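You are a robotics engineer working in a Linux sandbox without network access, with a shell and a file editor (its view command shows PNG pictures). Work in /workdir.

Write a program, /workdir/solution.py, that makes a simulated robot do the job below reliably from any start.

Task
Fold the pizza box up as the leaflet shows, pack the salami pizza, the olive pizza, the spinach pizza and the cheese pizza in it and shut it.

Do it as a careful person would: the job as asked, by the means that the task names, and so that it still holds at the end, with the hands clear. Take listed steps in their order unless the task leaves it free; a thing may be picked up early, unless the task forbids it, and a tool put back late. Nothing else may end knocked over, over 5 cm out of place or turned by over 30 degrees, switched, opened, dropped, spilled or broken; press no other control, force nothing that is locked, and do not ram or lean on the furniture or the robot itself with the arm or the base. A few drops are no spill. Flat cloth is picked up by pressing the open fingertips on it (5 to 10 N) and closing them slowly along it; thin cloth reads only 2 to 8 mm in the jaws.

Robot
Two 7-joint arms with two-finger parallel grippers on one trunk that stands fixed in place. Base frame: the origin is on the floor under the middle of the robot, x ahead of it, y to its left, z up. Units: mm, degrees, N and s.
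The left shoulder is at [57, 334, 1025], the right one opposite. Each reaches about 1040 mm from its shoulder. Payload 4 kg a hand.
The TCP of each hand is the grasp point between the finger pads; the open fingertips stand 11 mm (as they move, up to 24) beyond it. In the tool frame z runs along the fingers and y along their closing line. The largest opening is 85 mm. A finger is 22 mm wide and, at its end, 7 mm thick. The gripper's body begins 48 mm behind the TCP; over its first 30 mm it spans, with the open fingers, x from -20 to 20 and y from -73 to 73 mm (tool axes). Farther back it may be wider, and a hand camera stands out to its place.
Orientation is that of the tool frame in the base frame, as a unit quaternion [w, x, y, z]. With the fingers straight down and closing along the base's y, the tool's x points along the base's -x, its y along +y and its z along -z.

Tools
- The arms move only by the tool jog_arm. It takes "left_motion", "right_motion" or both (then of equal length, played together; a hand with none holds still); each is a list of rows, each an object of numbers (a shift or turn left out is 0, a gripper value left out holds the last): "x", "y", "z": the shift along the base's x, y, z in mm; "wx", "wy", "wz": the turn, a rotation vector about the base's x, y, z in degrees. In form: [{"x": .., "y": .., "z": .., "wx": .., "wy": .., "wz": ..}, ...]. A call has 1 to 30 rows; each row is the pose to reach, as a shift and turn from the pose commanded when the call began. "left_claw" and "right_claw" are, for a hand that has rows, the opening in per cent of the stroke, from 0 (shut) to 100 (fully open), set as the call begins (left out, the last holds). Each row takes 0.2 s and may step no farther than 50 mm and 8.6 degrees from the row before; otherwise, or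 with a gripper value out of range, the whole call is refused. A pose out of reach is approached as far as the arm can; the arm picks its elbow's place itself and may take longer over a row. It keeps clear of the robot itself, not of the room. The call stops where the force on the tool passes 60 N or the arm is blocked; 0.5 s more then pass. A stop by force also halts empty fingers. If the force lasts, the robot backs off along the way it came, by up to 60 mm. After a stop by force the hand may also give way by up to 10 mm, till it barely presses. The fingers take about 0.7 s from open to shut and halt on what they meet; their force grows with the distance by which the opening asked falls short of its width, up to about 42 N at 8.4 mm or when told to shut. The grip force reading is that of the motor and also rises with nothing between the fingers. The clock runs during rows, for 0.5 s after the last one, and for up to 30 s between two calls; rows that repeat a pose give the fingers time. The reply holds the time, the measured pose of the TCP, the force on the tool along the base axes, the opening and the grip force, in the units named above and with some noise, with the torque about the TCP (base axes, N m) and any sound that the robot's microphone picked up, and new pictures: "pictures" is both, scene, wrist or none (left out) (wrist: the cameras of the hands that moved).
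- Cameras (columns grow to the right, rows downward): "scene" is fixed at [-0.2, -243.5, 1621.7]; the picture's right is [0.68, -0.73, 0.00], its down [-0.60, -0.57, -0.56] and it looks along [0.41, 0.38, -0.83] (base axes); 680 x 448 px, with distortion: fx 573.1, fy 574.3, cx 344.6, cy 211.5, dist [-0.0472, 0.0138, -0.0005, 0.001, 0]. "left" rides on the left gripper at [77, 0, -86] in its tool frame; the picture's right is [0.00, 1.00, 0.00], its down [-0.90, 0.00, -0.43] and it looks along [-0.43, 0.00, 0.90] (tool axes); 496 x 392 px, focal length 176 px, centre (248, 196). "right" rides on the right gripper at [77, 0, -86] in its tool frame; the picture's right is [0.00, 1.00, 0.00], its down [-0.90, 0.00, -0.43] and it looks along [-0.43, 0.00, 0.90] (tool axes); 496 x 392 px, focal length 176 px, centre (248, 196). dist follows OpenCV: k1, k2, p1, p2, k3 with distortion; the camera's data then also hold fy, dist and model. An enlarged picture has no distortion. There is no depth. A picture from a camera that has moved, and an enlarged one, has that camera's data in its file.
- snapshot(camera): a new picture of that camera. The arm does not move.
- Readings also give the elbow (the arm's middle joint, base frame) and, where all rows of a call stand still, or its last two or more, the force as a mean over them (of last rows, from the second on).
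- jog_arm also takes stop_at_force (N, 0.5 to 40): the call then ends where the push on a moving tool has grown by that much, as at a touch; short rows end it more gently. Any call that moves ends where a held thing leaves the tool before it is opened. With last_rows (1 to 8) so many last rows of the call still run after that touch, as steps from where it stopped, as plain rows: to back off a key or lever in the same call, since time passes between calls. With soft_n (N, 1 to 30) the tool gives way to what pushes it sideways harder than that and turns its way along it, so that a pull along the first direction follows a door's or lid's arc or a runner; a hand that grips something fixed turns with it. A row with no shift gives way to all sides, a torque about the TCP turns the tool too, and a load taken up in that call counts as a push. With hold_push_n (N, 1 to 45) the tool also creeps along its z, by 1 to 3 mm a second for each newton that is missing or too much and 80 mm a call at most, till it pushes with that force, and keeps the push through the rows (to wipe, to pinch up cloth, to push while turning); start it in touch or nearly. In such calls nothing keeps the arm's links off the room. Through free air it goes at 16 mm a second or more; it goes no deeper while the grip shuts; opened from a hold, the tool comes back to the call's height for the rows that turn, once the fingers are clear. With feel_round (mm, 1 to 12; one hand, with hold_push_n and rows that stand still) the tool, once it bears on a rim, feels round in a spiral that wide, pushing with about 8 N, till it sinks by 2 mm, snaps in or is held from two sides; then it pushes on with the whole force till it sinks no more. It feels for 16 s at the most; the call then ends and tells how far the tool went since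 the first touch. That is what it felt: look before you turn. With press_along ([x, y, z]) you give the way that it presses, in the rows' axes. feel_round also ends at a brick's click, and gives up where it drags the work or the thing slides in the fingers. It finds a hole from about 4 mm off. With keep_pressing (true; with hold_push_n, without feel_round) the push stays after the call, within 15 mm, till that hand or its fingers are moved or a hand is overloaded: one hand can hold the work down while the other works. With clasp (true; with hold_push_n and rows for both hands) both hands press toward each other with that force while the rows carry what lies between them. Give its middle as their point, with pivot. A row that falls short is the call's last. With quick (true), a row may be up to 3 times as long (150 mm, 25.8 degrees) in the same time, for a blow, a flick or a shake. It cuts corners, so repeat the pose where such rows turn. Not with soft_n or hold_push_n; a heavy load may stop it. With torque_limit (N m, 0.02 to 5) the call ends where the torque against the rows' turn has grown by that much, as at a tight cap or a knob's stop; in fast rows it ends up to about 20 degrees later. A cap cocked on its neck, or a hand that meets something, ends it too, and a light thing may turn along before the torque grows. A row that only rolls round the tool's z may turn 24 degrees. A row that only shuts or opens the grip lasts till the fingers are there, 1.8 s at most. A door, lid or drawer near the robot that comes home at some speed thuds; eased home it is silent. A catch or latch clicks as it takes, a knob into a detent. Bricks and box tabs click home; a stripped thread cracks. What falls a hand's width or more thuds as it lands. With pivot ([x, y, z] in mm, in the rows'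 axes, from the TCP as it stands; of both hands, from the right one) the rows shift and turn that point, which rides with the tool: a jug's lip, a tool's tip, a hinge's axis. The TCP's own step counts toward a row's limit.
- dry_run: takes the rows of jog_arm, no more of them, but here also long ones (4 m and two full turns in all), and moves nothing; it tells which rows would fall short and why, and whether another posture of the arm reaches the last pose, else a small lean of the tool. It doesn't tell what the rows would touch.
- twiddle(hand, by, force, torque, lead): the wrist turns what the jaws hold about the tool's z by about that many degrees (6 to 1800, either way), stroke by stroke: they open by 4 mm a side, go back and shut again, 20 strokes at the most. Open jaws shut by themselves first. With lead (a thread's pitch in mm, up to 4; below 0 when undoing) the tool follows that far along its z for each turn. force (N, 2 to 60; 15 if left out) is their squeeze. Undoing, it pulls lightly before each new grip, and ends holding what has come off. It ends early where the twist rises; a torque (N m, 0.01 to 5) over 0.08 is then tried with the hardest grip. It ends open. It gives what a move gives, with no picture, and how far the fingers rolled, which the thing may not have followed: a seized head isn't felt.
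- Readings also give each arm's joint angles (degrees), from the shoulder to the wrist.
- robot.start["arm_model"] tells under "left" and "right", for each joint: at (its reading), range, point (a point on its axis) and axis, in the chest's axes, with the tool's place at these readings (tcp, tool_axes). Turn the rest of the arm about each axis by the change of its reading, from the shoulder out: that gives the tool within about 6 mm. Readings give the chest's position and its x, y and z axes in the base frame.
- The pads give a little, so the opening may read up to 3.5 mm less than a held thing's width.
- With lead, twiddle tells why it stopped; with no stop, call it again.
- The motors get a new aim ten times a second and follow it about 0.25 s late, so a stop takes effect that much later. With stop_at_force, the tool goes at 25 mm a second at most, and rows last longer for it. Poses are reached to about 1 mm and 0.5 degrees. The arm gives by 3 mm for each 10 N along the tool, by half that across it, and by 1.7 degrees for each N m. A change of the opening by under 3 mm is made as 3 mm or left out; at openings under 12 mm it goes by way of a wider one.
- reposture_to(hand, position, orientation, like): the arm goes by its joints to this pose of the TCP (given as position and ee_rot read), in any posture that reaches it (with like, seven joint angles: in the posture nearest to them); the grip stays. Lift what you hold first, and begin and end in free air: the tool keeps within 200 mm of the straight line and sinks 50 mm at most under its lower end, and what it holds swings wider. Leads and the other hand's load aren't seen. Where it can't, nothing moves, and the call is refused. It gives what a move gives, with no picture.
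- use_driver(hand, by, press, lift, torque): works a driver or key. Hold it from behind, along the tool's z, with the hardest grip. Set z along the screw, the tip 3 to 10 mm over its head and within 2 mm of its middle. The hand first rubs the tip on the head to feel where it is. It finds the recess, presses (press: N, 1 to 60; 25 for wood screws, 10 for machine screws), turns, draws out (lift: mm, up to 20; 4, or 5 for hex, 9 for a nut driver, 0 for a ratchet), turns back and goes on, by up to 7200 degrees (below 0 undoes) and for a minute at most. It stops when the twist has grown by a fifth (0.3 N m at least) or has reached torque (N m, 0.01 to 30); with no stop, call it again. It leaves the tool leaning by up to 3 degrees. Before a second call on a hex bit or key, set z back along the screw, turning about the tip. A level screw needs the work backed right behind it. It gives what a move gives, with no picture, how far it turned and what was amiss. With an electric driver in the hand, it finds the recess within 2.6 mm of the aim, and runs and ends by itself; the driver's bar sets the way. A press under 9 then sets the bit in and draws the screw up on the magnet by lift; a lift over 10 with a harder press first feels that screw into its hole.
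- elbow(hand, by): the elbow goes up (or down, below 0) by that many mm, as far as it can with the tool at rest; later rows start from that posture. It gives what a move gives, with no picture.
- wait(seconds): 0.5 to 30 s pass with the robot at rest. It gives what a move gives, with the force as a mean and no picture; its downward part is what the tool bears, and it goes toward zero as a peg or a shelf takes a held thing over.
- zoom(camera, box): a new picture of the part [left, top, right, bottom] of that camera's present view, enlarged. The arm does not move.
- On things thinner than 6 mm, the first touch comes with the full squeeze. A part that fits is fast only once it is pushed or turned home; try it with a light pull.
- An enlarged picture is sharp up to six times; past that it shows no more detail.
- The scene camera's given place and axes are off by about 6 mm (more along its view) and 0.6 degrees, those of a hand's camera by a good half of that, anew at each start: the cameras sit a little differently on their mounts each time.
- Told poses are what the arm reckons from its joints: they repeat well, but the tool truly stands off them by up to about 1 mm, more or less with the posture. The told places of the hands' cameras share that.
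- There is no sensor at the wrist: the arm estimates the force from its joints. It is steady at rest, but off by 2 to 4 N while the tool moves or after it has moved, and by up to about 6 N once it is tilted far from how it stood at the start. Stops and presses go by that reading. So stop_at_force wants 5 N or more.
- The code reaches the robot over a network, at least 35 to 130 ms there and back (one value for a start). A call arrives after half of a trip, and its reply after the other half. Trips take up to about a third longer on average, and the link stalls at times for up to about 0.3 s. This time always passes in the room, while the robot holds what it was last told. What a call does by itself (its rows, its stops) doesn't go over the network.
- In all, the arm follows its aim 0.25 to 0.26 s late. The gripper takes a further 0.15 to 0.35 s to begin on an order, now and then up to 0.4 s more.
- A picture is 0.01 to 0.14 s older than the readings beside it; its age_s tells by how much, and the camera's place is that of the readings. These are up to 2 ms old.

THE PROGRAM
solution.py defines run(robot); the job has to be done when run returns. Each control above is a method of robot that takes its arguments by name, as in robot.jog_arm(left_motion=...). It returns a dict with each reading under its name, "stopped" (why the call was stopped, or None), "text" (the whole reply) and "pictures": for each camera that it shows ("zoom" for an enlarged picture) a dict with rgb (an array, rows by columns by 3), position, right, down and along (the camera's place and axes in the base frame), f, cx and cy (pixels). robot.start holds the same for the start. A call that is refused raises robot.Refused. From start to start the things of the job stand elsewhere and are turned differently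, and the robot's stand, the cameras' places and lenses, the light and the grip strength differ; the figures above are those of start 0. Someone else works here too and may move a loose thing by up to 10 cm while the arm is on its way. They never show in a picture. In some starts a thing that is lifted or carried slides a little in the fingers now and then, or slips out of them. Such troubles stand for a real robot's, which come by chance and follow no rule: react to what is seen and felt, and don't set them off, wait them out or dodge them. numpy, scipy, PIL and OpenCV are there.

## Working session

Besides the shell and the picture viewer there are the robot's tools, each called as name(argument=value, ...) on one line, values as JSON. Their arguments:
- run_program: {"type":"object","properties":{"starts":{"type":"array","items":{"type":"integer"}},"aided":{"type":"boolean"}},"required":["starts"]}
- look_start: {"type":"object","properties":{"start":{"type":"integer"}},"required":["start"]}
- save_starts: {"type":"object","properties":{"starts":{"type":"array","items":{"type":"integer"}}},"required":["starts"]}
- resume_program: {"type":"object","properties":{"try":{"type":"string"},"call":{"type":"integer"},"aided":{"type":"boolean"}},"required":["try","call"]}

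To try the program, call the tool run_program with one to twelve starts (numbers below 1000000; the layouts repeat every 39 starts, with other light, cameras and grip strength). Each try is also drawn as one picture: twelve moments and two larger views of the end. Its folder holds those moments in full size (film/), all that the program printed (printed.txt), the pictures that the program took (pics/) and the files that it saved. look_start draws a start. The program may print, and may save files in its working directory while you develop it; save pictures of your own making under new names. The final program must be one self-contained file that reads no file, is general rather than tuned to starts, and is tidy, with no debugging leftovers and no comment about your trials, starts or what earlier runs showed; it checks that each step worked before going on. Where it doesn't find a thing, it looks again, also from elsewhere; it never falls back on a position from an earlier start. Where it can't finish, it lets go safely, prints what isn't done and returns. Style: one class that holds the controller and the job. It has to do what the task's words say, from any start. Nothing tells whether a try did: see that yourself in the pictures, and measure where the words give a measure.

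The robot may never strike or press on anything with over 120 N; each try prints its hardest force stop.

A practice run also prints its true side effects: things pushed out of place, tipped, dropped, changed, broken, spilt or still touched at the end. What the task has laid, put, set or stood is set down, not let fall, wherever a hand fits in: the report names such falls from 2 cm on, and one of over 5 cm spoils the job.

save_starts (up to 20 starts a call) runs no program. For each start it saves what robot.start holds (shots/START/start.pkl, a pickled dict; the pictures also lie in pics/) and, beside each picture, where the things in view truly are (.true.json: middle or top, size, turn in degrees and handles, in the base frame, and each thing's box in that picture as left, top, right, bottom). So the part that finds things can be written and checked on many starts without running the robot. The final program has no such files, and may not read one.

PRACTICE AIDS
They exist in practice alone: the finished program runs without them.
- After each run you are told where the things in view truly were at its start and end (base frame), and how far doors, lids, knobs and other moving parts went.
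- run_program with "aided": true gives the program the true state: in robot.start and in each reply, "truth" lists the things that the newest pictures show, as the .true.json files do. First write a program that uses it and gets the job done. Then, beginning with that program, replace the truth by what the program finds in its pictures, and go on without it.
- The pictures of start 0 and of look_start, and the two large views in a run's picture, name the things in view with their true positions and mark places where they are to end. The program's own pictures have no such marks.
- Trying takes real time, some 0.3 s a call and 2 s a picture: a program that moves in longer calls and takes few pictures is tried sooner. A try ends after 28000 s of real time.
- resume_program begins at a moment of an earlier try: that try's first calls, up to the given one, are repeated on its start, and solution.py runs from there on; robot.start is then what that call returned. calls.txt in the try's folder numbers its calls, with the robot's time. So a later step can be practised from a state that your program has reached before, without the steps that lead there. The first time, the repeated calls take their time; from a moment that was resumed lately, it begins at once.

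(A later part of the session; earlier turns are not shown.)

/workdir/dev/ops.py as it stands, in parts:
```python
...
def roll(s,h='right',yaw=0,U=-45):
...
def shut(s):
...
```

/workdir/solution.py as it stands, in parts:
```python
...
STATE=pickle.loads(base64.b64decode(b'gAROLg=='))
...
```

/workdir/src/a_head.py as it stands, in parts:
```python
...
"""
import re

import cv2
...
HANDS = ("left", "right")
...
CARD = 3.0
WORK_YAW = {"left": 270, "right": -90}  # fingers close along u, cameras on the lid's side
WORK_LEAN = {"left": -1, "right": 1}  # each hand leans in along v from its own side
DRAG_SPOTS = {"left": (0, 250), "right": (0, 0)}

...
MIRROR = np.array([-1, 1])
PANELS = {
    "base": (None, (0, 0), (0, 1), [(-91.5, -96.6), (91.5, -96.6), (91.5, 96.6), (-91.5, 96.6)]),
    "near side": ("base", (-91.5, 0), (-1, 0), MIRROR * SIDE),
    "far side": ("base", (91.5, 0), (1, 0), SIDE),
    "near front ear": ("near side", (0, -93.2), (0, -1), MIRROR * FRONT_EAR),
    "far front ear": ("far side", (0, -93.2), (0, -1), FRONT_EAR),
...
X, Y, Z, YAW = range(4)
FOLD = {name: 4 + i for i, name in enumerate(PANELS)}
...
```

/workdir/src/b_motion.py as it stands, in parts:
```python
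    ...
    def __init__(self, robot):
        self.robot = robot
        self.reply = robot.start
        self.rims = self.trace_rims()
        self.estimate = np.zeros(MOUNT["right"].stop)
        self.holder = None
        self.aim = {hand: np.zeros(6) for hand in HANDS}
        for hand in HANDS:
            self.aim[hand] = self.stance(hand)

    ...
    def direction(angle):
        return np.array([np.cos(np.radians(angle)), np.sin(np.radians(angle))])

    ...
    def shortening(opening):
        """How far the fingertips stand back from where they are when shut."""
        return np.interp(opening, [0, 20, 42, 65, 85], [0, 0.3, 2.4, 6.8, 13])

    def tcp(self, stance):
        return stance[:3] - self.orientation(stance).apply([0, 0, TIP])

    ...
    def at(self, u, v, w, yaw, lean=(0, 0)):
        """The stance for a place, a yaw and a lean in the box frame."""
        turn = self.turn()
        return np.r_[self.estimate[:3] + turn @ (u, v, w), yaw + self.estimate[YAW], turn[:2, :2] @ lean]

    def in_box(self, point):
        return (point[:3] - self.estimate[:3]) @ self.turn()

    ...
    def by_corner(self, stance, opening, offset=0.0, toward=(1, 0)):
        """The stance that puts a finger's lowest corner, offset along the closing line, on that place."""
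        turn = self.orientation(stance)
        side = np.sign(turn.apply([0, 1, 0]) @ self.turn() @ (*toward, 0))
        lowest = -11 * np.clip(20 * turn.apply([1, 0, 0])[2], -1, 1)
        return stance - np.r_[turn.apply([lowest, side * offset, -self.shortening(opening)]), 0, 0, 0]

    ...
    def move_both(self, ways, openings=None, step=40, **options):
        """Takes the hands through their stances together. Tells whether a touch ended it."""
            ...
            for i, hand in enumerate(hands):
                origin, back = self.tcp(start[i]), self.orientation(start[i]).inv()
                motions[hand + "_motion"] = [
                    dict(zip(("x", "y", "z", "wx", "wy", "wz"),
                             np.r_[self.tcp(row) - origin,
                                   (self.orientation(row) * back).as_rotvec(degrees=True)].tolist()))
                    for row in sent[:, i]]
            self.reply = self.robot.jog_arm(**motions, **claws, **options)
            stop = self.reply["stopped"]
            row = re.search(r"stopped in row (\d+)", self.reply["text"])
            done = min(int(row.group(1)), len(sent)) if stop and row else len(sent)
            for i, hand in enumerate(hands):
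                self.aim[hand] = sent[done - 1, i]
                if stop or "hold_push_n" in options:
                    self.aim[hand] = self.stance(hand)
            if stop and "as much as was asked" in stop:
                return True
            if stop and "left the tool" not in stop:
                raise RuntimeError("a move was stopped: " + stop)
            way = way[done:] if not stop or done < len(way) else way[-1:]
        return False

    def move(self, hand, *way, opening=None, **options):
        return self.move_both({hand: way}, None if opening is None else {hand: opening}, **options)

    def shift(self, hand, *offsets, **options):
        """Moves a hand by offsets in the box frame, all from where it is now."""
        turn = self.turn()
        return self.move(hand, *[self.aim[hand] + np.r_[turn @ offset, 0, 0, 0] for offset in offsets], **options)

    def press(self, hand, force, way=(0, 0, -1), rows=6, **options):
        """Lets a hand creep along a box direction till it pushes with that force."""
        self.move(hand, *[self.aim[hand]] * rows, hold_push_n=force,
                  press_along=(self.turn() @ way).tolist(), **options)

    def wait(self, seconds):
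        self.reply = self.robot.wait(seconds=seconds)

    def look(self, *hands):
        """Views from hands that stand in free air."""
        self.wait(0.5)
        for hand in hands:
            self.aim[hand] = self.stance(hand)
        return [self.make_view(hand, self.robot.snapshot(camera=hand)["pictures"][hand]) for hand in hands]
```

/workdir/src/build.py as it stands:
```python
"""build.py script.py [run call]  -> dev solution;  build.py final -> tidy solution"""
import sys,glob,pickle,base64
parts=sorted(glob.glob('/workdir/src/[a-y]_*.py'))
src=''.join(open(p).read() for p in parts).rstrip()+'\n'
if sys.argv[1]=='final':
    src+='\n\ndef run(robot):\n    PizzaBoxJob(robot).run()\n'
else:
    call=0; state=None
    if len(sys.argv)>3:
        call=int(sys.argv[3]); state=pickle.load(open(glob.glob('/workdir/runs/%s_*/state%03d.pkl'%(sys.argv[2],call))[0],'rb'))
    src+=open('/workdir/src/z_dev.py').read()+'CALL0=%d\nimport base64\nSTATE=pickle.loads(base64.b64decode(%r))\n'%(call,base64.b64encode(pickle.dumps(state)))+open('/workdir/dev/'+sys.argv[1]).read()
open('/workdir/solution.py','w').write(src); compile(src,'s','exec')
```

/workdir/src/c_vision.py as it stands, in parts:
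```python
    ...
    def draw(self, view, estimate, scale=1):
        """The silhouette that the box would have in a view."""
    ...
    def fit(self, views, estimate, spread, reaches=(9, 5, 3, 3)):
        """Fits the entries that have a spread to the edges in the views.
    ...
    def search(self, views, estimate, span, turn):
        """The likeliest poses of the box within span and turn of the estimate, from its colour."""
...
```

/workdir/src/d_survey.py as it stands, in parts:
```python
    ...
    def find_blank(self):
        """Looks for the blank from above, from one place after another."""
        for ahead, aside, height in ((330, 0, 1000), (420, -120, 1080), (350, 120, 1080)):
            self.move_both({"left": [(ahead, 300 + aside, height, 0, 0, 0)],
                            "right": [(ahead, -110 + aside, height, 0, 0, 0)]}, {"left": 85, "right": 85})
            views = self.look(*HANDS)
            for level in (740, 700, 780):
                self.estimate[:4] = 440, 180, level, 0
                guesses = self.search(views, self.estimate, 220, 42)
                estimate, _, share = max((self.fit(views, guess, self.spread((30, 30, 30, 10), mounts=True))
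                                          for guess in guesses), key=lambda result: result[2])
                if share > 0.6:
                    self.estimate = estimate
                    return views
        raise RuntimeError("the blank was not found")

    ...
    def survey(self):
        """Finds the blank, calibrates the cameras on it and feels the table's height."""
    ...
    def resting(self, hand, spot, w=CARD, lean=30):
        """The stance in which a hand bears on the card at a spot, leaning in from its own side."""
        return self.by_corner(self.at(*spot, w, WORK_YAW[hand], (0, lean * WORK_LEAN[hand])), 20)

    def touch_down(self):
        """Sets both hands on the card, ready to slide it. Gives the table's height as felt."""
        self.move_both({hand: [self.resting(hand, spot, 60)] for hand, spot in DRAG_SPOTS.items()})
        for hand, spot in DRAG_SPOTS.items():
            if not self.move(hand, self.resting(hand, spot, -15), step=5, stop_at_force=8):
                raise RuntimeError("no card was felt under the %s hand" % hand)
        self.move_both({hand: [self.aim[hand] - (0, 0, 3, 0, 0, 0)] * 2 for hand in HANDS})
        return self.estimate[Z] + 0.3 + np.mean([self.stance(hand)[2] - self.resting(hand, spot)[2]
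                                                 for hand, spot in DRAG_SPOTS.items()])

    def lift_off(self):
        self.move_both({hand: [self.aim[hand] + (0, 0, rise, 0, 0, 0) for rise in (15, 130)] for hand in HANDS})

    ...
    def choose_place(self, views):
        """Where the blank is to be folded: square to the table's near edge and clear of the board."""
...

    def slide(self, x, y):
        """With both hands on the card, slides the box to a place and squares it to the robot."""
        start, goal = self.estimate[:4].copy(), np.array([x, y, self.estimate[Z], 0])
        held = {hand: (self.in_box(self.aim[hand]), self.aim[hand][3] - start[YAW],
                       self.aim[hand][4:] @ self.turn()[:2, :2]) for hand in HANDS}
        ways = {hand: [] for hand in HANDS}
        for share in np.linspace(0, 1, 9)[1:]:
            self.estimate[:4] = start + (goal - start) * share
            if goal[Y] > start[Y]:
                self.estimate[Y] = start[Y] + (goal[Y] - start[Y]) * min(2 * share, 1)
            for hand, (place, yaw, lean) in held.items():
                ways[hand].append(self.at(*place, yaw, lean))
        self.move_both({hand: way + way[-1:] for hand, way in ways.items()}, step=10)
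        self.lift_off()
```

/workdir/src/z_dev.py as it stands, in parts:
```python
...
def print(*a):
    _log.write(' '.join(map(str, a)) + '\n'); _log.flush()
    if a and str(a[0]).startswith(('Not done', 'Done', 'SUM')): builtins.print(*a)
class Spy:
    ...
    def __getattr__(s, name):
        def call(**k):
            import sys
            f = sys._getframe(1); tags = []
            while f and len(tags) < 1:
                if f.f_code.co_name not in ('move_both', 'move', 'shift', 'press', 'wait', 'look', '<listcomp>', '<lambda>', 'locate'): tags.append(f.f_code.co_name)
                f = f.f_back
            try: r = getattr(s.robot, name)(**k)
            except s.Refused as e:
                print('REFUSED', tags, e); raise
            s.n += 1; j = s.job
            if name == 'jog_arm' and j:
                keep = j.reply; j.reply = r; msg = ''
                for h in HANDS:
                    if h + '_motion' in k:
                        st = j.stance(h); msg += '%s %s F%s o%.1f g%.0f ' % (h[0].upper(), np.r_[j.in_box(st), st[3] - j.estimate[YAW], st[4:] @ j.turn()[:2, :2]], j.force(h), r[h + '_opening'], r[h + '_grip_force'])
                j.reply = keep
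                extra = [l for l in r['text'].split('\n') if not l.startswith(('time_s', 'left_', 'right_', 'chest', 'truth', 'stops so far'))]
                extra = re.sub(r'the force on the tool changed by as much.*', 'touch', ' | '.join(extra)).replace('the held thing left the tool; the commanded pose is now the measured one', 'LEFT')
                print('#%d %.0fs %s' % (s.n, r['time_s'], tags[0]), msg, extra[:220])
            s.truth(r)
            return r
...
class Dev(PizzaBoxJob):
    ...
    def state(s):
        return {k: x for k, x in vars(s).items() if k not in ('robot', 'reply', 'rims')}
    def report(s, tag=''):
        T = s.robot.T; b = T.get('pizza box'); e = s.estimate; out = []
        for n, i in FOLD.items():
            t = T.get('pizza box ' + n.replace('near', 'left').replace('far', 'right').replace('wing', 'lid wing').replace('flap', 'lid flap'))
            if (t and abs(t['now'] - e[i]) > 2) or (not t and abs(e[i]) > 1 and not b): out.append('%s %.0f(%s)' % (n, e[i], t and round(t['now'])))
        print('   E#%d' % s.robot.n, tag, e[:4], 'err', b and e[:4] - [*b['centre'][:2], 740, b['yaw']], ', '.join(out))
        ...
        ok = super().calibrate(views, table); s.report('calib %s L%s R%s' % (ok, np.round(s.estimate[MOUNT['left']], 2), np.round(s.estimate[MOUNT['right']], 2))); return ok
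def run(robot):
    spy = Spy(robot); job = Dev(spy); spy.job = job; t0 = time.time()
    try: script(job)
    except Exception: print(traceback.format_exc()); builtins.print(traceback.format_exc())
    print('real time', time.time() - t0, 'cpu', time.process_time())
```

View /workdir/tmp/a.png

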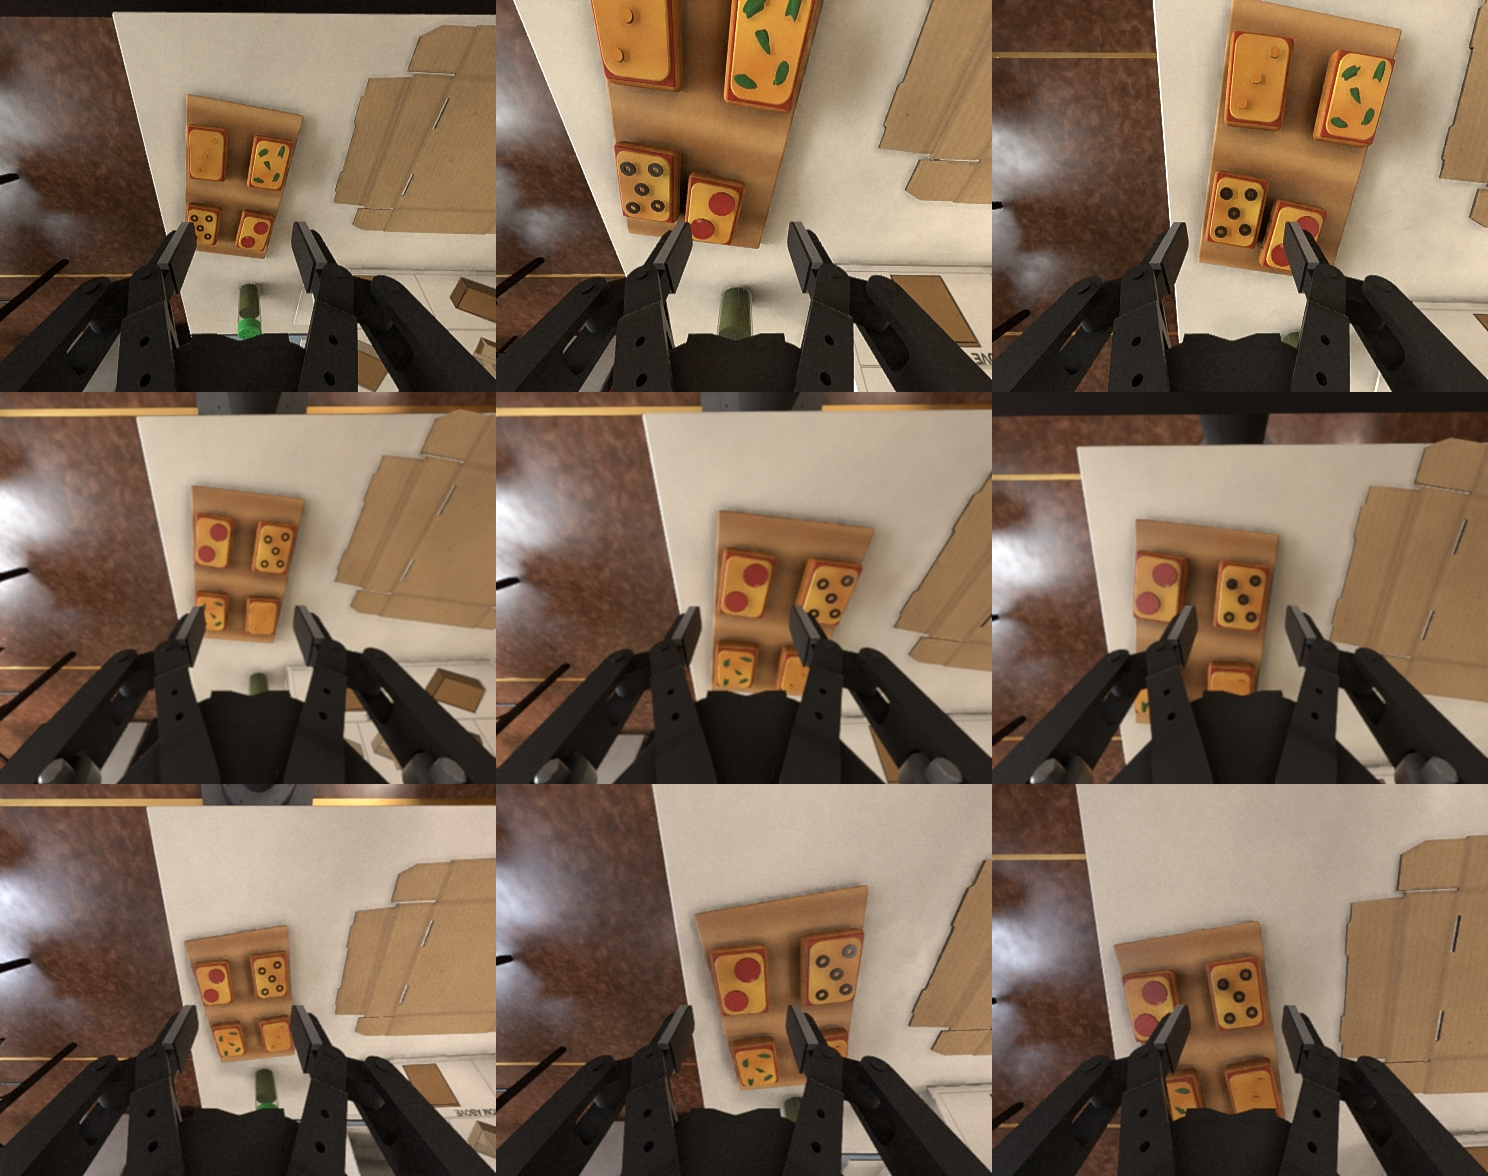

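```bash
cd /workdir
python3 - <<'E'
p='/workdir/src/b_motion.py'; s=open(p).read()
s=s.replace('''            stop = self.reply["stopped"]
''','''            self.listen()
            stop = self.reply["stopped"]
''')
s=s.replace('''                if stop or "hold_push_n" in options:
                    self.aim[hand] = self.stance(hand)
''','''                if stop or short or "hold_push_n" in options:
                    self.aim[hand] = self.stance(hand)
            if short:
                raise RuntimeError("a stance was out of reach")
''')
s=s.replace('''            row = re.search''','''            short = "out of reach" in self.reply["text"]
            row = re.search''')
s=s.replace('''        self.reply = self.robot.wait(seconds=seconds)
''','''        self.reply = self.robot.wait(seconds=seconds)
        self.listen()

    def listen(self):
        self.clicks += sum(line.count("click") for line in self.reply["text"].splitlines() if "heard" in line)

    def take_postures(self):
        """Brings both arms into the posture with the elbow up and outward, which has the turns to spare."""
        for hand in HANDS:
            x, y, _, *angles = self.aim[hand]
            with contextlib.suppress(RuntimeError):
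                self.move(hand, (min(x, 420), y, 1060, *angles), opening=85)
        for hand, (stance, joints) in POSTURES.items():
            self.reply = self.robot.reposture_to(
                hand=hand, position=self.tcp(np.array(stance, float)).tolist(), like=joints,
                orientation=np.roll(self.orientation(stance).as_quat(), 1).tolist())
            self.aim[hand] = np.array(stance, float)
        self.settle(*HANDS)

    def settle(self, *hands):
        """Waits till the hands rest in free air, and aims on from where they are."""
        self.wait(0.5)
        for hand in hands:
            self.aim[hand] = self.stance(hand)
''')
s=s.replace('''        self.wait(0.5)
        for hand in hands:
            self.aim[hand] = self.stance(hand)
        return [''','''        self.settle(*hands)
        return [''')
s=s.replace('''        self.holder = None
''','''        self.holder = None
        self.clicks = 0
''')
open(p,'w').write(s)
p='/workdir/src/a_head.py'; s=open(p).read()
s=s.replace('import re\n','import contextlib\nimport re\n')
s=s.replace('''DRAG_SPOTS''','''OTHER = {"left": "right", "right": "left"}
POSTURES = {"left": ((350, 280, 1000, 25, 0, 0), [-40, 20, -55, 108, 17, 72, 135]),
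            "right": ((350, -130, 1000, -10, 0, 0), [-5, 20, -55, 100, 17, 72, 120])}
DRAG_SPOTS''')
open(p,'w').write(s)
p='/workdir/src/d_survey.py'; s=open(p).read()
s=s.replace('''        for ahead, aside, height in ((330, 0, 1000), (420, -120, 1080), (350, 120, 1080)):
            self.move_both({"left": [(ahead, 300 + aside, height, 0, 0, 0)],
                            "right": [(ahead, -110 + aside, height, 0, 0, 0)]}, {"left": 85, "right": 85})
''','''        for offset in ((0, 0, 0), (70, -120, 80), (20, 120, 80)):
            self.move_both({hand: [np.add(stance, (*offset, 0, 0, 0))] for hand, (stance, _) in POSTURES.items()},
                           {hand: 85 for hand in HANDS})
''')
s=s.replace('''        self.move_both({hand: [self.aim[hand] - (0, 0, 3, 0, 0, 0)] * 2 for hand in HANDS})
        return self.estimate[Z] + 0.3 +''','''        self.move_both({hand: [self.aim[hand]] * 4 for hand in HANDS}, hold_push_n=22, press_along=[0, 0, -1])
        return self.estimate[Z] + 0.3 +''')
s=s.replace('''        self.move_both({hand: [self.aim[hand] + (0, 0, rise, 0, 0, 0) for rise in (15, 130)] for hand in HANDS})''',
'''        self.move_both({hand: [self.aim[hand] + (0, 0, rise, 0, 0, 0) for rise in (25, 25, 130)] for hand in HANDS})''')
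s=s.replace('''    def slide(self, x, y):
        """With both hands on the card, slides the box to a place and squares it to the robot."""
''','''    def place_box(self, x, y):
        """Slides the box till it lies at a place. Both hands start on the card."""
        for _ in range(4):
            self.slide(x, y)
            self.locate("left")
            if np.hypot(*(self.estimate[:2] - (x, y))) < 7 and abs(self.estimate[YAW]) < 1.5:
                return
            self.move_both({hand: [self.resting(hand, spot, 130)] for hand, spot in DRAG_SPOTS.items()})
            self.touch_down()
        self.lift_off()
        raise RuntimeError("the box would not slide into place")

    def slide(self, x, y):
        """With both hands on the card, slides the box to a place and squares it to the robot."""
''')
open(p,'w').write(s)
E
cat > src/e_track.py <<'E'
    # ---------------------------------------------------------------- following the box

    def angle(self, name):
        return self.estimate[FOLD[name]]

    def expect(self, angles):
        """Notes the angles at which panels should now stand."""
        for name, angle in angles.items():
            self.estimate[FOLD[name]] = angle

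    def likeliest_angle(self, views, estimate, name):
        """The angle of a panel at which the box's silhouette covers the most card and the least table."""
        trial, expected = estimate.copy(), estimate[FOLD[name]]
        angles, scores = np.r_[expected, np.arange(0, 121, 4)], []
        for angle in angles:
            trial[FOLD[name]] = angle
            scores.append(sum(np.sum(view["kind"] * self.draw(view, trial)) for view in views))
        return angles[np.argmax(scores - 2 * np.abs(angles - expected))]

    def track(self, views, estimate, worked):
        """Fits the box near an estimate. Gives the fit and its worth: zero if it is not well fixed."""
        spread = self.spread()
        for name in PANELS:
            spread[FOLD[name]] = 12 if name in worked else 4 if estimate[FOLD[name]] > 5 else 0
        fitted = self.fit(views, estimate, spread)[0]
        estimate = np.r_[fitted[:4], estimate[4:]]
        for name in worked:
            estimate[FOLD[name]] = self.likeliest_angle(views, estimate, name)
            spread[FOLD[name]] = 4
        fitted, errors, share = self.fit(views, estimate, spread, (5, 3, 3))
        kept = [X, Y, YAW] + [FOLD[name] for name in worked]
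        estimate[kept] = fitted[kept]
        return estimate, share * (max(errors[X], errors[Y], 2 * errors[YAW]) < 1.2)

    def locate(self, hand, *worked):
        """Finds the box anew from where a hand is, and the angles of the panels that were just worked."""
        start, views = self.aim[hand].copy(), []
        for offset in ((0, 0, 0), (0, 0, 70), (-40, -70 * WORK_LEAN[hand], 110)):
            if any(offset):
                self.move(hand, start + (*offset, 0, 0, 0))
            views = views[-1:] + self.look(hand)
            best = self.track(views, self.estimate, worked)
            if best[1] < 0.65:
                guesses = self.search(views, self.estimate, 120, 30)
                best = max([best] + [self.track(views, guess, worked) for guess in guesses], key=lambda fit: fit[1])
            if best[1] >= 0.5:
                self.estimate = best[0]
                return
        raise RuntimeError("the box was lost from sight")

    def holds(self, hand, spot):
        return self.holder == hand and np.hypot(*(self.in_box(self.stance(hand))[:2] - spot)) < 28

    def hold(self, hand, spot, other, against=(0, 0), force=42, lean=30):
        """Has one hand pin the card at a spot and takes the other to a stance."""
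        if self.holds(hand, spot):
            self.move(OTHER[hand], other)
            return
        self.let_go()
        for _ in range(3):
            self.move_both({hand: [self.resting(hand, spot, 110, lean)], OTHER[hand]: [other]}, {hand: 20})
            self.locate(hand)
            self.move(hand, self.resting(hand, spot, 110, lean), self.resting(hand, spot, 60, lean))
            self.move(hand, self.resting(hand, spot, -8, lean), step=5, stop_at_force=8)
            if abs(self.stance(hand)[2] - self.resting(hand, spot, CARD, lean)[2]) < 4:
                self.press(hand, force, (*np.multiply(against, 0.12), -1), keep_pressing=True)
                self.holder = hand
                return
            self.shift(hand, (0, 0, 90))
        raise RuntimeError("the card could not be held down")

    def let_go(self):
        if self.holder:
            hand, self.holder = self.holder, None
            self.shift(hand, (0, 0, 32), (0, 0, 32), (0, 0, 115))
            self.settle(hand)

E
cat > src/f_fold.py <<'E'
    # ---------------------------------------------------------------- folding

    def lift_edge(self, hand, crease, out, length, yaw, lean, to=48, force=17):
        """Presses a pad against a flat panel's cut edge and carries the edge up round its crease."""
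        lean = np.array(lean) - 5.5 * out

        def pad(distance, w):
            return self.by_corner(self.at(*(crease + out * distance), w, yaw, lean), 60, 30, out)

        self.move(hand, pad(length + 6, 80), pad(length + 6, 80), opening=60)
        self.move(hand, pad(length + 6, 20), pad(length + 6, 5))
        self.move(hand, pad(length + 6, -5), step=1, stop_at_force=6)
        self.press(hand, force, (*-out, -0.15), rows=8)
        if (self.in_box(self.stance(hand)) - self.in_box(pad(length, 0)))[:2] @ out < -11:
            self.shift(hand, (0, 0, 15), (0, 0, 60))
            return
        arc = np.cumsum([1.5, 1.5, 2, 2, 3, 3, 4, 4, 5] + [6] * 10) / length
        arc = np.r_[arc[arc < np.radians(to - 2)], np.radians([to, to])]
        self.shift(hand, *[(*(out * length * (np.cos(a) - 1)), length * np.sin(a)) for a in arc])
        clear = out * (length * (1 - np.cos(arc[-1])) + 14)
        self.shift(hand, (*(out * 12), 0), (*clear, 0), (*clear, 50))

    def bend_over(self, hand, crease, out, length, yaw, lean, to, force, dwell):
        """Pushes a raised panel well past upright with the shut fingers, so that its crease sets."""
        floor = 2 + 11 * np.sin(np.radians(np.hypot(*lean)))

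        def tip(distance, w):
            return self.at(*(crease + out * distance), max(w, floor), yaw, lean)

        self.move(hand, tip(length + 15, 80), tip(length + 15, 80), opening=0)
        way = [tip(length + 15, 12), tip(length + 15, 2)]
        for angle in np.r_[15, np.arange(25, to - 4, 12), to, to]:
            cos, sin = self.direction(angle)
            if angle <= 90:
                way.append(tip(length * cos + 1.5 * sin + 10.5, length * sin - 13.5))
            else:
                bulge = np.interp(angle, [120, 135], [1, 0])
                way.append(tip((length - 8) * cos + 1.5 * sin + 6.5 + 6 * bulge,
                               1.5 + (length - 8) * sin - 1.5 * cos - 8 * bulge))
        self.move(hand, *way)
        if force:
            self.press(hand, force)
            self.wait(dwell)
        self.move(hand, tip(-5, 38), tip(35, 45), tip(38, 85))

    def fold(self, name, hand, along, lean, spot, to, least, rest, force=0, dwell=0):
        """Folds a panel up with one hand while the other pins the card at the spot."""
        _, crease, out, outline = PANELS[name]
        out = np.array(out)
        crease = crease + along * np.abs(out[::-1])
        length = np.max((np.array(outline) - crease) @ out)
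        yaw = WORK_YAW[hand] if out[0] else 180
        panel = (hand, crease, out, length, yaw, (0, lean * WORK_LEAN[hand]))
        bends = 0
        for attempt in range(7):
            bent = self.angle(name) > 45
            self.hold(OTHER[hand], spot, self.at(*(crease + out * (-25 if bent else 45)), 110, *panel[4:]), out)
            self.locate(hand, name)
            if not self.holds(OTHER[hand], spot):
                continue
            if self.angle(name) >= least - 2 * max(bends - 1, 0):
                return
            if self.angle(name) < 11:
                self.lift_edge(*panel, force=17 - 2 * (attempt % 3))
                self.expect({name: 20})
            else:
                self.bend_over(*panel, to + 3 * bends, force and force + 3 * bends, dwell)
                self.expect({name: rest})
                bends += 1
        raise RuntimeError("the %s would not stand" % name)

    def tuck_ear(self, name, hand, lean, spot):
        """Sweeps an ear inward with one finger and pinches it against its side wall."""
        across = 1 if name.startswith("far") else -1
        along = PANELS[name][2][1]
        lean = lean * WORK_LEAN[hand]

        def jaws(inner, v, opening, w=16):
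            return self.at(across * (inner + opening / 2), along * v + np.tan(np.radians(lean)) * (33 - w),
                           w - self.shortening(opening), WORK_YAW[hand], (0, lean))

        sweep = []
        for angle in range(-30, 140, 15):
            cos, sin = self.direction(angle)
            sweep.append((91.5 - 30 * sin + 1.5 * cos + 12.5 * np.clip((100 - angle) / 20, 0, 1),
                          93.2 + 30 * cos + 1.5 * sin + 11 * np.clip(angle / 10, -1, 1)))
        for attempt in range(4):
            self.hold(OTHER[hand], spot, self.at(across * 60, along * 85, 110, WORK_YAW[hand], (0, lean)))
            self.locate(hand, name)
            if not self.holds(OTHER[hand], spot):
                continue
            if attempt and self.angle(name) > 60:
                self.expect({name: 95})
                return
            self.move(hand, jaws(*sweep[0], 42, 75), jaws(*sweep[0], 42, 75), opening=42)
            self.move(hand, *[jaws(*point, 42) for point in sweep], jaws(69, 81, 42), step=20)
            self.move(hand, *[jaws(85.5, 81, 6)] * 8, opening=6)
            self.move(hand, *[jaws(79.5, 81, 18)] * 3, jaws(79.5, 81, 18, 75), opening=18)
            self.expect({name: 95})
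        raise RuntimeError("the %s would not stay in" % name)

    def lift_front(self, spot):
        """Raises the inner wall off the table, so that a finger fits under it."""
        for attempt in range(5):
            self.hold("left", spot, self.at(0, -210, 110, 0), (0, -1))
            self.locate("right", "inner wall")
            if not self.holds("left", spot):
                continue
            if self.angle("inner wall") > 18:
                return
            self.lift_edge("right", np.array([0, -148]), np.array([0, -1]), 49, 0, (0, 0), 66, 15 + attempt % 2 * 2)
            self.expect({"inner wall": 32})
        raise RuntimeError("the front wall could not be lifted")

    def roll_front(self):
        """Pushes the front wall up and rolls the inner wall over it. Ends with the fingers astride both."""

        def finger(v, w, offset, lean=0):
            return self.by_corner(self.at(-45, v - 96.6, w + 1.5, 0, (0, lean)), 42, offset, (0, 1))

        way = [finger(-116, 20, 28), finger(-112, 1.5, 28)]
        for wall, bend in ((0, 20), (2, 35), (5, 50), (10, 65), (20, 70), (35, 72), (50, 75)):
            cos, sin = self.direction(wall + bend)
            v, w = MIRROR * (48.1 * self.direction(wall) + 6.6 * self.direction(wall + bend / 5))
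            if wall + bend <= 90:
                way.append(finger(v - 46 * cos - 1.5 * sin - 5, max(w + 46 * sin - 13, 1), 28))
            else:
                bulge = np.interp(wall + bend, [120, 135], [1, 0])
                way.append(finger(v - 39 * cos - 1.5 * sin - 6 * bulge, w + 39 * sin - 1.5 * cos - 8 * bulge, 28))
        for v, w, lean in ((-6, 75, 10), (10, 73, 18), (22, 68, 24), (29, 61, 26), (32, 54, 26),
                           (33, 46, 24), (33, 38, 18), (32, 30, 10), (31, 24, 3)):
            way += [finger(v, w, 21, lean)] * 2
        self.move("right", finger(-116, 60, 28), finger(-116, 60, 28), opening=42)
        self.move("right", *way)
        self.move("right", *[self.at(-45, -87.6, w, 0) for w in (20, 14, 14, 14, 8, 6, 6)], opening=26)
        self.move("right", *[self.at(-45, -92.6, 6, 0)] * 3, opening=14)

    def latch_front(self):
        """Presses the wall's top down while the other hand guides the tabs over their slots."""
        self.let_go()
        top = [self.at(60, v, w, 270, (-20, 0)) for v, w in ((-40, 110), (-92, 85), (-92, 62))]
        self.move("left", *top, opening=0)
        self.clicks = 0
        for attempt in range(4):
            self.press("left", 25)
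            self.press("left", 45, (0, 0.1, -1), rows=10, keep_pressing=True)
            for opening in (0, 13):
                self.move("right", *[self.at(-45, -93.3, 6, 0)] * 4, opening=opening)
            if self.clicks:
                break
            self.shift("left", (0, 0, 25), (0, 0, 25))
            self.settle("left")
            self.move("left", self.at(45, -92 - 3 * (-1) ** attempt, 62, 270, (-20, 0)))
        self.shift("left", (0, 0, 25), (0, 0, 25), (0, 40, 80))
        self.move("right", *[self.at(-45, -93.3, 6, 0)] * 3, self.at(-45, -93.3, 110, 0), opening=34)
        self.settle("left")
        self.move_both({"left": [self.resting("left", DRAG_SPOTS["left"], 130)],
                        "right": [self.at(0, -60, 130, 0)]}, {"left": 20})

    def fold_tray(self):
        """Steps 2 to 5 of the leaflet: side walls, ears, front wall and inner wall."""
        self.fold("near side", "right", -35, 15, (8, 25), to=142, least=81, rest=86, force=14, dwell=12)
        self.fold("far side", "left", 35, 15, (-8, -25), to=142, least=81, rest=86, force=14, dwell=12)
        self.tuck_ear("far back ear", "left", 10, (-8, -25))
        self.tuck_ear("near back ear", "right", 25, (0, 225))
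        self.tuck_ear("near front ear", "right", 15, (0, 225))
        self.tuck_ear("far front ear", "right", 22, (0, 225))
        self.lift_front((0, 35))
        self.roll_front()
        self.latch_front()
        self.expect({"near side": 89.5, "far side": 89.5, "near front ear": 90, "far front ear": 90,
                     "front wall": 90, "wall top": 90, "inner wall": 90})
        self.locate("right", "front wall")
        if self.angle("front wall") < 80:
            raise RuntimeError("the front wall did not latch")

    def fold_lid(self):
        """Step 6 of the leaflet. The flap is left springy, as it has to keep the lid shut."""
        self.fold("far wing", "left", 265, 15, (0, 190), to=148, least=91, rest=100, force=13, dwell=8)
        self.fold("flap", "left", 0, 0, (0, 190), to=115, least=48, rest=62)
        self.fold("near wing", "right", 215, 25, (0, 280), to=148, least=91, rest=100, force=13, dwell=8)

E
python3 - <<'E'
p='/workdir/src/z_dev.py'; s=open(p).read()
s=s.replace("'stops so far'))]","'stops so far', 'left joints', 'right joints'))]")
s=s.replace('''def run(robot):''','''    def track(s, views, estimate, worked):
        r = super().track(views, estimate, worked); s.worth = getattr(s, 'worth', []) + [round(float(r[1]), 2)]; return r
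    def locate(s, hand, *worked):
        s.worth = []
        try: super().locate(hand, *worked)
        finally: s.report('%s %s %s' % (hand[0].upper(), s.worth, ' '.join('[%s %.0f]' % (n, s.angle(n)) for n in worked)))
        s.mark()
    def mark(s):
        pickle.dump(s.state(), open('state%03d.pkl' % s.robot.n, 'wb'))
def run(robot):''')
s=s.replace("spy.job = job;","spy.job = job; vars(job).update(STATE or {});")
s=s.replace("print(traceback.format_exc()); builtins.print(traceback.format_exc())","print(traceback.format_exc()); builtins.print(traceback.format_exc().splitlines()[-1])")
open(p,'w').write(s)
E
cat > dev/s2.py <<'E'
def script(j):
    j.take_postures()
    above=j.survey(); x,y=j.choose_place(above); print('place',x,y,'board',j.board_edge)
    j.place_box(x,y)
    j.fold_tray()
E
python3 src/build.py s2.py && echo ok
```

```text
ok
```

run_program(starts=[9,35,7,30], aided=true)

```text
start 9: the program ran to its end; ended at 132 s after 62 calls; force stops 0; side effects: none; picture: runs/038_start9/film.png
truly, at the start (base frame, mm): pizza box middle [477.0, 306.0, 741.0], turned -10.0 degrees; salami pizza middle [442.0, -78.0, 760.0], turned -99.0 degrees; pizza box inside top [477.0, 308.0, 743.0], turned -10.0 degrees; olive pizza middle [451.0, 6.0, 760.0], turned -97.0 degrees; spinach pizza middle [556.0, -90.0, 760.0], turned -95.0 degrees; cheese pizza middle [564.0, -6.0, 760.0], turned -93.0 degrees; pizza box back wall middle [498.0, 425.0, 741.0], turned to -0.0 degrees (shut 90.0, open 0.0); pizza box right side middle [591.0, 286.0, 741.0], turned to 0.0 degrees (shut 90.0, open 0.0); pizza box right back ear middle [611.0, 405.0, 741.0], turned to 0.0 degrees (shut 90.0, open 0.0); pizza box left side middle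 [363.0, 326.0, 741.0], turned to 0.0 degrees (shut 90.0, open 0.0); pizza box left back ear middle [384.0, 444.0, 741.0], turned to 0.0 degrees (shut 90.0, open 0.0); pizza box front wall middle [456.0, 187.0, 741.0], turned to -0.0 degrees (shut 90.0, open 0.0); leaflet middle [793.0, 305.0, 873.0], turned -86.0 degrees; pizza box right front ear middle [570.0, 166.0, 741.0], turned to -0.0 degrees (shut 90.0, open 0.0); pizza box lid middle [517.0, 539.0, 741.0], turned to 0.0 degrees (shut 90.0, open 0.0); pizza box wall top middle [452.0, 160.0, 741.0], turned to -0.0 degrees (shut 90.0, open 0.0)
truly, at the end (base frame, mm): pizza box middle [489.0, 328.0, 742.0], turned -3.0 degrees; salami pizza middle [442.0, -78.0, 760.0], turned -99.0 degrees; pizza box inside top [489.0, 330.0, 743.0], turned -3.0 degrees; olive pizza middle [451.0, 6.0, 760.0], turned -97.0 degrees; spinach pizza middle [556.0, -90.0, 760.0], turned -95.0 degrees; cheese pizza middle [564.0, -6.0, 760.0], turned -93.0 degrees; pizza box lid middle [502.0, 564.0, 741.0], turned to 0.0 degrees (shut 90.0, open 0.0); pizza box lid flap middle [509.0, 675.0, 742.0], turned to 0.0 degrees (shut 90.0, open 0.0); pizza box right lid wing middle [608.0, 561.0, 742.0], turned to 0.1 degrees (shut 90.0, open 0.0); pizza box left lid wing middle [397.0, 573.0, 742.0], turned to 0.0 degrees (shut 90.0, open 0.0); pizza box right side middle [605.0, 322.0, 742.0], turned to 0.0 degrees (shut 90.0, open 0.0); pizza box left side middle [374.0, 335.0, 742.0], turned to 0.0 degrees (shut 90.0, open 0.0); pizza box front wall middle [482.0, 208.0, 742.0], turned to 0.0 degrees (shut 90.0, open 0.0); pizza box back wall middle [496.0, 449.0, 741.0], turned to -0.0 degrees (shut 90.0, open 0.0); pizza box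 wall top middle [481.0, 180.0, 742.0], turned to -0.0 degrees (shut 90.0, open 0.0); pizza box right front ear middle [598.0, 199.0, 742.0], turned to 0.0 degrees (shut 90.0, open 0.0)
truly, parts that move: pizza box back wall turns from 90 (shut) to 0 (open) degrees: -0 at the start, -0 to -0 on the way, -0 at the end; pizza box right side turns from 90 (shut) to 0 (open) degrees: 0 at the start, 0 to 0 on the way, 0 at the end; pizza box right back ear turns from 90 (shut) to 0 (open) degrees: 0 at the start, 0 to 0 on the way, 0 at the end; pizza box left side turns from 90 (shut) to 0 (open) degrees: 0 at the start, 0 to 0 on the way, 0 at the end; pizza box left back ear turns from 90 (shut) to 0 (open) degrees: 0 at the start, 0 to 0 on the way, 0 at the end; pizza box front wall turns from 90 (shut) to 0 (open) degrees: -0 at the start, -0 to -0 on the way, 0 at the end; pizza box right front ear turns from 90 (shut) to 0 (open) degrees: -0 at the start, -0 to -0 on the way, 0 at the end; pizza box lid turns from 90 (shut) to 0 (open) degrees: 0 at the start, 0 to 0 on the way, 0 at the end
RuntimeError: the box would not slide into place

start 35: the program ran to its end; ended at 111 s after 62 calls; force stops 0; side effects: none; picture: runs/038_start35/film.png
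truly, at the start (base frame, mm): pizza box middle [373.0, 263.0, 741.0], turned -18.0 degrees; salami pizza middle [372.0, -69.0, 760.0], turned -100.0 degrees; pizza box inside top [374.0, 265.0, 743.0], turned -18.0 degrees; olive pizza middle [381.0, 15.0, 760.0], turned -98.0 degrees; spinach pizza middle [485.0, -82.0, 760.0], turned -96.0 degrees; cheese pizza middle [495.0, 2.0, 760.0], turned -94.0 degrees; green shaker lid middle [670.0, 0.0, 820.0], turned -90.0 degrees; oregano shaker middle [670.0, 0.0, 776.0], turned -90.0 degrees; serving board middle [433.0, -33.0, 745.0], turned -97.0 degrees; pizza box back wall middle [411.0, 378.0, 741.0], turned to -0.0 degrees (shut 90.0, open 0.0); pizza box right back ear middle [520.0, 341.0, 741.0], turned to 0.0 degrees (shut 90.0, open 0.0); pizza box right front ear middle [445.0, 111.0, 741.0], turned to -0.0 degrees (shut 90.0, open 0.0); pizza box right side middle [483.0, 227.0, 741.0], turned to 0.0 degrees (shut 90.0, open 0.0); pizza box left back ear middle [301.0, 413.0, 741.0], turned to 0.0 degrees (shut 90.0, open 0.0); pizza box lid middle [447.0, 488.0, 741.0], turned to 0.0 degrees (shut 90.0, open 0.0); pizza box left side middle [263.0, 299.0, 741.0], turned to 0.0 degrees (shut 90.0, open 0.0)
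truly, at the end (base frame, mm): pizza box middle [389.0, 340.0, 742.0], turned -4.0 degrees; salami pizza middle [372.0, -69.0, 760.0], turned -100.0 degrees; pizza box inside top [389.0, 342.0, 743.0], turned -4.0 degrees; olive pizza middle [381.0, 15.0, 760.0], turned -98.0 degrees; spinach pizza middle [485.0, -82.0, 760.0], turned -96.0 degrees; pizza box lid middle [407.0, 576.0, 741.0], turned to 0.0 degrees (shut 90.0, open 0.0); pizza box lid flap middle [415.0, 686.0, 742.0], turned to 0.0 degrees (shut 90.0, open 0.0); pizza box left lid wing middle [302.0, 587.0, 742.0], turned to 0.1 degrees (shut 90.0, open 0.0); pizza box left side middle [273.0, 349.0, 742.0], turned to 0.0 degrees (shut 90.0, open 0.0); pizza box right lid wing middle [513.0, 571.0, 742.0], turned to 0.1 degrees (shut 90.0, open 0.0); pizza box right side middle [504.0, 331.0, 742.0], turned to 0.0 degrees (shut 90.0, open 0.0); pizza box front wall middle [379.0, 220.0, 742.0], turned to 0.0 degrees (shut 90.0, open 0.0); pizza box back wall middle [398.0, 461.0, 742.0], turned to -0.0 degrees (shut 90.0, open 0.0); pizza box wall top middle [377.0, 193.0, 742.0], turned to -0.0 degrees (shut 90.0, open 0.0); pizza box left front ear middle [264.0, 227.0, 742.0], turned to 0.0 degrees (shut 90.0, open 0.0); pizza box right front ear middle [494.0, 209.0, 742.0], turned to 0.0 degrees (shut 90.0, open 0.0)
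truly, parts that move: pizza box back wall turns from 90 (shut) to 0 (open) degrees: -0 at the start, -0 to -0 on the way, -0 at the end; pizza box right back ear turns from 90 (shut) to 0 (open) degrees: 0 at the start, 0 to 0 on the way, 0 at the end; pizza box right front ear turns from 90 (shut) to 0 (open) degrees: -0 at the start, -0 to -0 on the way, 0 at the end; pizza box right side turns from 90 (shut) to 0 (open) degrees: 0 at the start, 0 to 0 on the way, 0 at the end; pizza box left back ear turns from 90 (shut) to 0 (open) degrees: 0 at the start, 0 to 0 on the way, 0 at the end; pizza box lid turns from 90 (shut) to 0 (open) degrees: 0 at the start, 0 to 0 on the way, 0 at the end; pizza box left side turns from 90 (shut) to 0 (open) degrees: 0 at the start, 0 to 0 on the way, 0 at the end; pizza box right lid wing turns from 90 (shut) to 0 (open) degrees: 0 at the start, 0 to 0.1 on the way, 0.1 at the end
RuntimeError: the box would not slide into place

start 7: the program ran to its end; ended at 112 s after 61 calls; force stops 0; side effects: none; picture: runs/038_start7/film.png
truly, at the start (base frame, mm): pizza box middle [351.0, 155.0, 741.0], turned 4.0 degrees; salami pizza middle [333.0, -238.0, 760.0], turned -86.0 degrees; pizza box inside top [351.0, 156.0, 743.0], turned 4.0 degrees; olive pizza middle [323.0, -154.0, 760.0], turned -84.0 degrees; spinach pizza middle [447.0, -224.0, 760.0], turned -82.0 degrees; cheese pizza middle [437.0, -141.0, 760.0], turned -80.0 degrees; pizza box front wall middle [359.0, 34.0, 741.0], turned to -0.0 degrees (shut 90.0, open 0.0); pizza box wall top middle [361.0, 7.0, 741.0], turned to -0.0 degrees (shut 90.0, open 0.0); pizza box inner wall middle [363.0, -20.0, 741.0], turned to 0.0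 degrees (shut 90.0, open 0.0); pizza box right front ear middle [475.0, 40.0, 741.0], turned to -0.0 degrees (shut 90.0, open 0.0); pizza box left front ear middle [244.0, 25.0, 741.0], turned to -0.0 degrees (shut 90.0, open 0.0); green shaker lid middle [620.0, -150.0, 820.0], turned -90.0 degrees; pizza box right side middle [466.0, 163.0, 741.0], turned to 0.0 degrees (shut 90.0, open 0.0); pizza box left side middle [236.0, 147.0, 741.0], turned to 0.0 degrees (shut 90.0, open 0.0); oregano shaker middle [620.0, -150.0, 776.0], turned -90.0 degrees; serving board middle [385.0, -189.0, 745.0], turned -83.0 degrees
truly, at the end (base frame, mm): pizza box middle [345.0, 175.0, 742.0], turned 2.0 degrees; salami pizza middle [333.0, -238.0, 760.0], turned -86.0 degrees; pizza box inside top [345.0, 177.0, 743.0], turned 2.0 degrees; olive pizza middle [323.0, -154.0, 760.0], turned -84.0 degrees; spinach pizza middle [447.0, -224.0, 760.0], turned -82.0 degrees; cheese pizza middle [437.0, -141.0, 760.0], turned -80.0 degrees; pizza box lid middle [335.0, 411.0, 741.0], turned to -0.0 degrees (shut 90.0, open 0.0); pizza box lid flap middle [331.0, 522.0, 742.0], turned to 0.0 degrees (shut 90.0, open 0.0); pizza box left lid wing middle [229.0, 410.0, 742.0], turned to 0.0 degrees (shut 90.0, open 0.0); pizza box right lid wing middle [441.0, 419.0, 742.0], turned to 0.0 degrees (shut 90.0, open 0.0); pizza box left side middle [229.0, 170.0, 742.0], turned to 0.0 degrees (shut 90.0, open 0.0); pizza box right side middle [461.0, 180.0, 742.0], turned to 0.0 degrees (shut 90.0, open 0.0); pizza box front wall middle [350.0, 54.0, 742.0], turned to 0.0 degrees (shut 90.0, open 0.0); pizza box back wall middle [340.0, 296.0, 742.0], turned to -0.0 degrees (shut 90.0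, open 0.0); pizza box wall top middle [351.0, 27.0, 742.0], turned to -0.0 degrees (shut 90.0, open 0.0); pizza box left front ear middle [235.0, 48.0, 742.0], turned to 0.0 degrees (shut 90.0, open 0.0)
truly, parts that move: pizza box front wall turns from 90 (shut) to 0 (open) degrees: -0 at the start, -0 to -0 on the way, 0 at the end; pizza box wall top turns from 90 (shut) to 0 (open) degrees: -0 at the start, -0 to -0 on the way, -0 at the end; pizza box inner wall turns from 90 (shut) to 0 (open) degrees: 0 at the start, 0 to 0 on the way, 0 at the end; pizza box right front ear turns from 90 (shut) to 0 (open) degrees: -0 at the start, -0 to -0 on the way, 0 at the end; pizza box left front ear turns from 90 (shut) to 0 (open) degrees: -0 at the start, -0 to -0 on the way, 0 at the end; pizza box right side turns from 90 (shut) to 0 (open) degrees: 0 at the start, 0 to 0 on the way, 0 at the end; pizza box left side turns from 90 (shut) to 0 (open) degrees: 0 at the start, 0 to 0 on the way, 0 at the end; pizza box back wall turns from 90 (shut) to 0 (open) degrees: -0 at the start, -0 to -0 on the way, -0 at the end
RuntimeError: the box would not slide into place

start 30: the program ran to its end; ended at 104 s after 62 calls; force stops 0; side effects: none; picture: runs/038_start30/film.png
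truly, at the start (base frame, mm): pizza box middle [510.0, 59.0, 741.0], turned 5.0 degrees; salami pizza middle [515.0, -274.0, 760.0], turned -91.0 degrees; pizza box inside top [510.0, 61.0, 743.0], turned 5.0 degrees; olive pizza middle [511.0, -191.0, 760.0], turned -89.0 degrees; spinach pizza middle [629.0, -270.0, 760.0], turned -87.0 degrees; cheese pizza middle [625.0, -186.0, 760.0], turned -85.0 degrees; pizza box right side middle [626.0, 69.0, 741.0], turned to 0.0 degrees (shut 90.0, open 0.0); pizza box back wall middle [500.0, 180.0, 741.0], turned to -0.0 degrees (shut 90.0, open 0.0); pizza box right back ear middle [615.0, 189.0, 741.0], turned to 0.0 degrees (shut 90.0, open 0.0); pizza box front wall middle [521.0, -61.0, 741.0], turned to -0.0 degrees (shut 90.0, open 0.0); pizza box left side middle [395.0, 49.0, 741.0], turned to 0.0 degrees (shut 90.0, open 0.0); pizza box right front ear middle [636.0, -53.0, 741.0], turned to -0.0 degrees (shut 90.0, open 0.0); pizza box wall top middle [523.0, -88.0, 741.0], turned to -0.0 degrees (shut 90.0, open 0.0); pizza box left back ear middle [385.0, 169.0, 741.0], turned to 0.0 degrees (shut 90.0, open 0.0); leaflet middle [796.0, 136.0, 873.0], turned -84.0 degrees; pizza box inner wall middle [526.0, -115.0, 741.0], turned to 0.0 degrees (shut 90.0, open 0.0)
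truly, at the end (base frame, mm): pizza box middle [495.0, 127.0, 742.0], turned 2.0 degrees; salami pizza middle [515.0, -274.0, 760.0], turned -91.0 degrees; pizza box inside top [495.0, 129.0, 743.0], turned 2.0 degrees; olive pizza middle [511.0, -191.0, 760.0], turned -89.0 degrees; spinach pizza middle [629.0, -270.0, 760.0], turned -87.0 degrees; cheese pizza middle [625.0, -186.0, 760.0], turned -85.0 degrees; pizza box lid middle [487.0, 363.0, 741.0], turned to -0.0 degrees (shut 90.0, open 0.0); pizza box lid flap middle [483.0, 474.0, 742.0], turned to 0.0 degrees (shut 90.0, open 0.0); pizza box left lid wing middle [381.0, 363.0, 742.0], turned to 0.0 degrees (shut 90.0, open 0.0); pizza box right lid wing middle [592.0, 370.0, 742.0], turned to 0.1 degrees (shut 90.0, open 0.0); pizza box left side middle [379.0, 123.0, 742.0], turned to 0.0 degrees (shut 90.0, open 0.0); pizza box right side middle [611.0, 131.0, 742.0], turned to 0.0 degrees (shut 90.0, open 0.0); pizza box front wall middle [499.0, 7.0, 742.0], turned to 0.0 degrees (shut 90.0, open 0.0); pizza box back wall middle [491.0, 248.0, 741.0], turned to -0.0 degrees (shut 90.0, open 0.0); pizza box wall top middle [500.0, -21.0, 742.0], turned to -0.0 degrees (shut 90.0, open 0.0); pizza box left front ear middle [384.0, 1.0, 742.0], turned to 0.0 degrees (shut 90.0, open 0.0)
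truly, parts that move: pizza box right side turns from 90 (shut) to 0 (open) degrees: 0 at the start, 0 to 0 on the way, 0 at the end; pizza box back wall turns from 90 (shut) to 0 (open) degrees: -0 at the start, -0 to -0 on the way, -0 at the end; pizza box right back ear turns from 90 (shut) to 0 (open) degrees: 0 at the start, 0 to 0 on the way, 0 at the end; pizza box front wall turns from 90 (shut) to 0 (open) degrees: -0 at the start, -0 to -0 on the way, 0 at the end; pizza box left side turns from 90 (shut) to 0 (open) degrees: 0 at the start, 0 to 0 on the way, 0 at the end; pizza box right front ear turns from 90 (shut) to 0 (open) degrees: -0 at the start, -0 to -0 on the way, 0 at the end; pizza box wall top turns from 90 (shut) to 0 (open) degrees: -0 at the start, -0 to -0 on the way, -0 at the end; pizza box left back ear turns from 90 (shut) to 0 (open) degrees: 0 at the start, 0 to 0 on the way, 0 at the end
RuntimeError: the box would not slide into place
```

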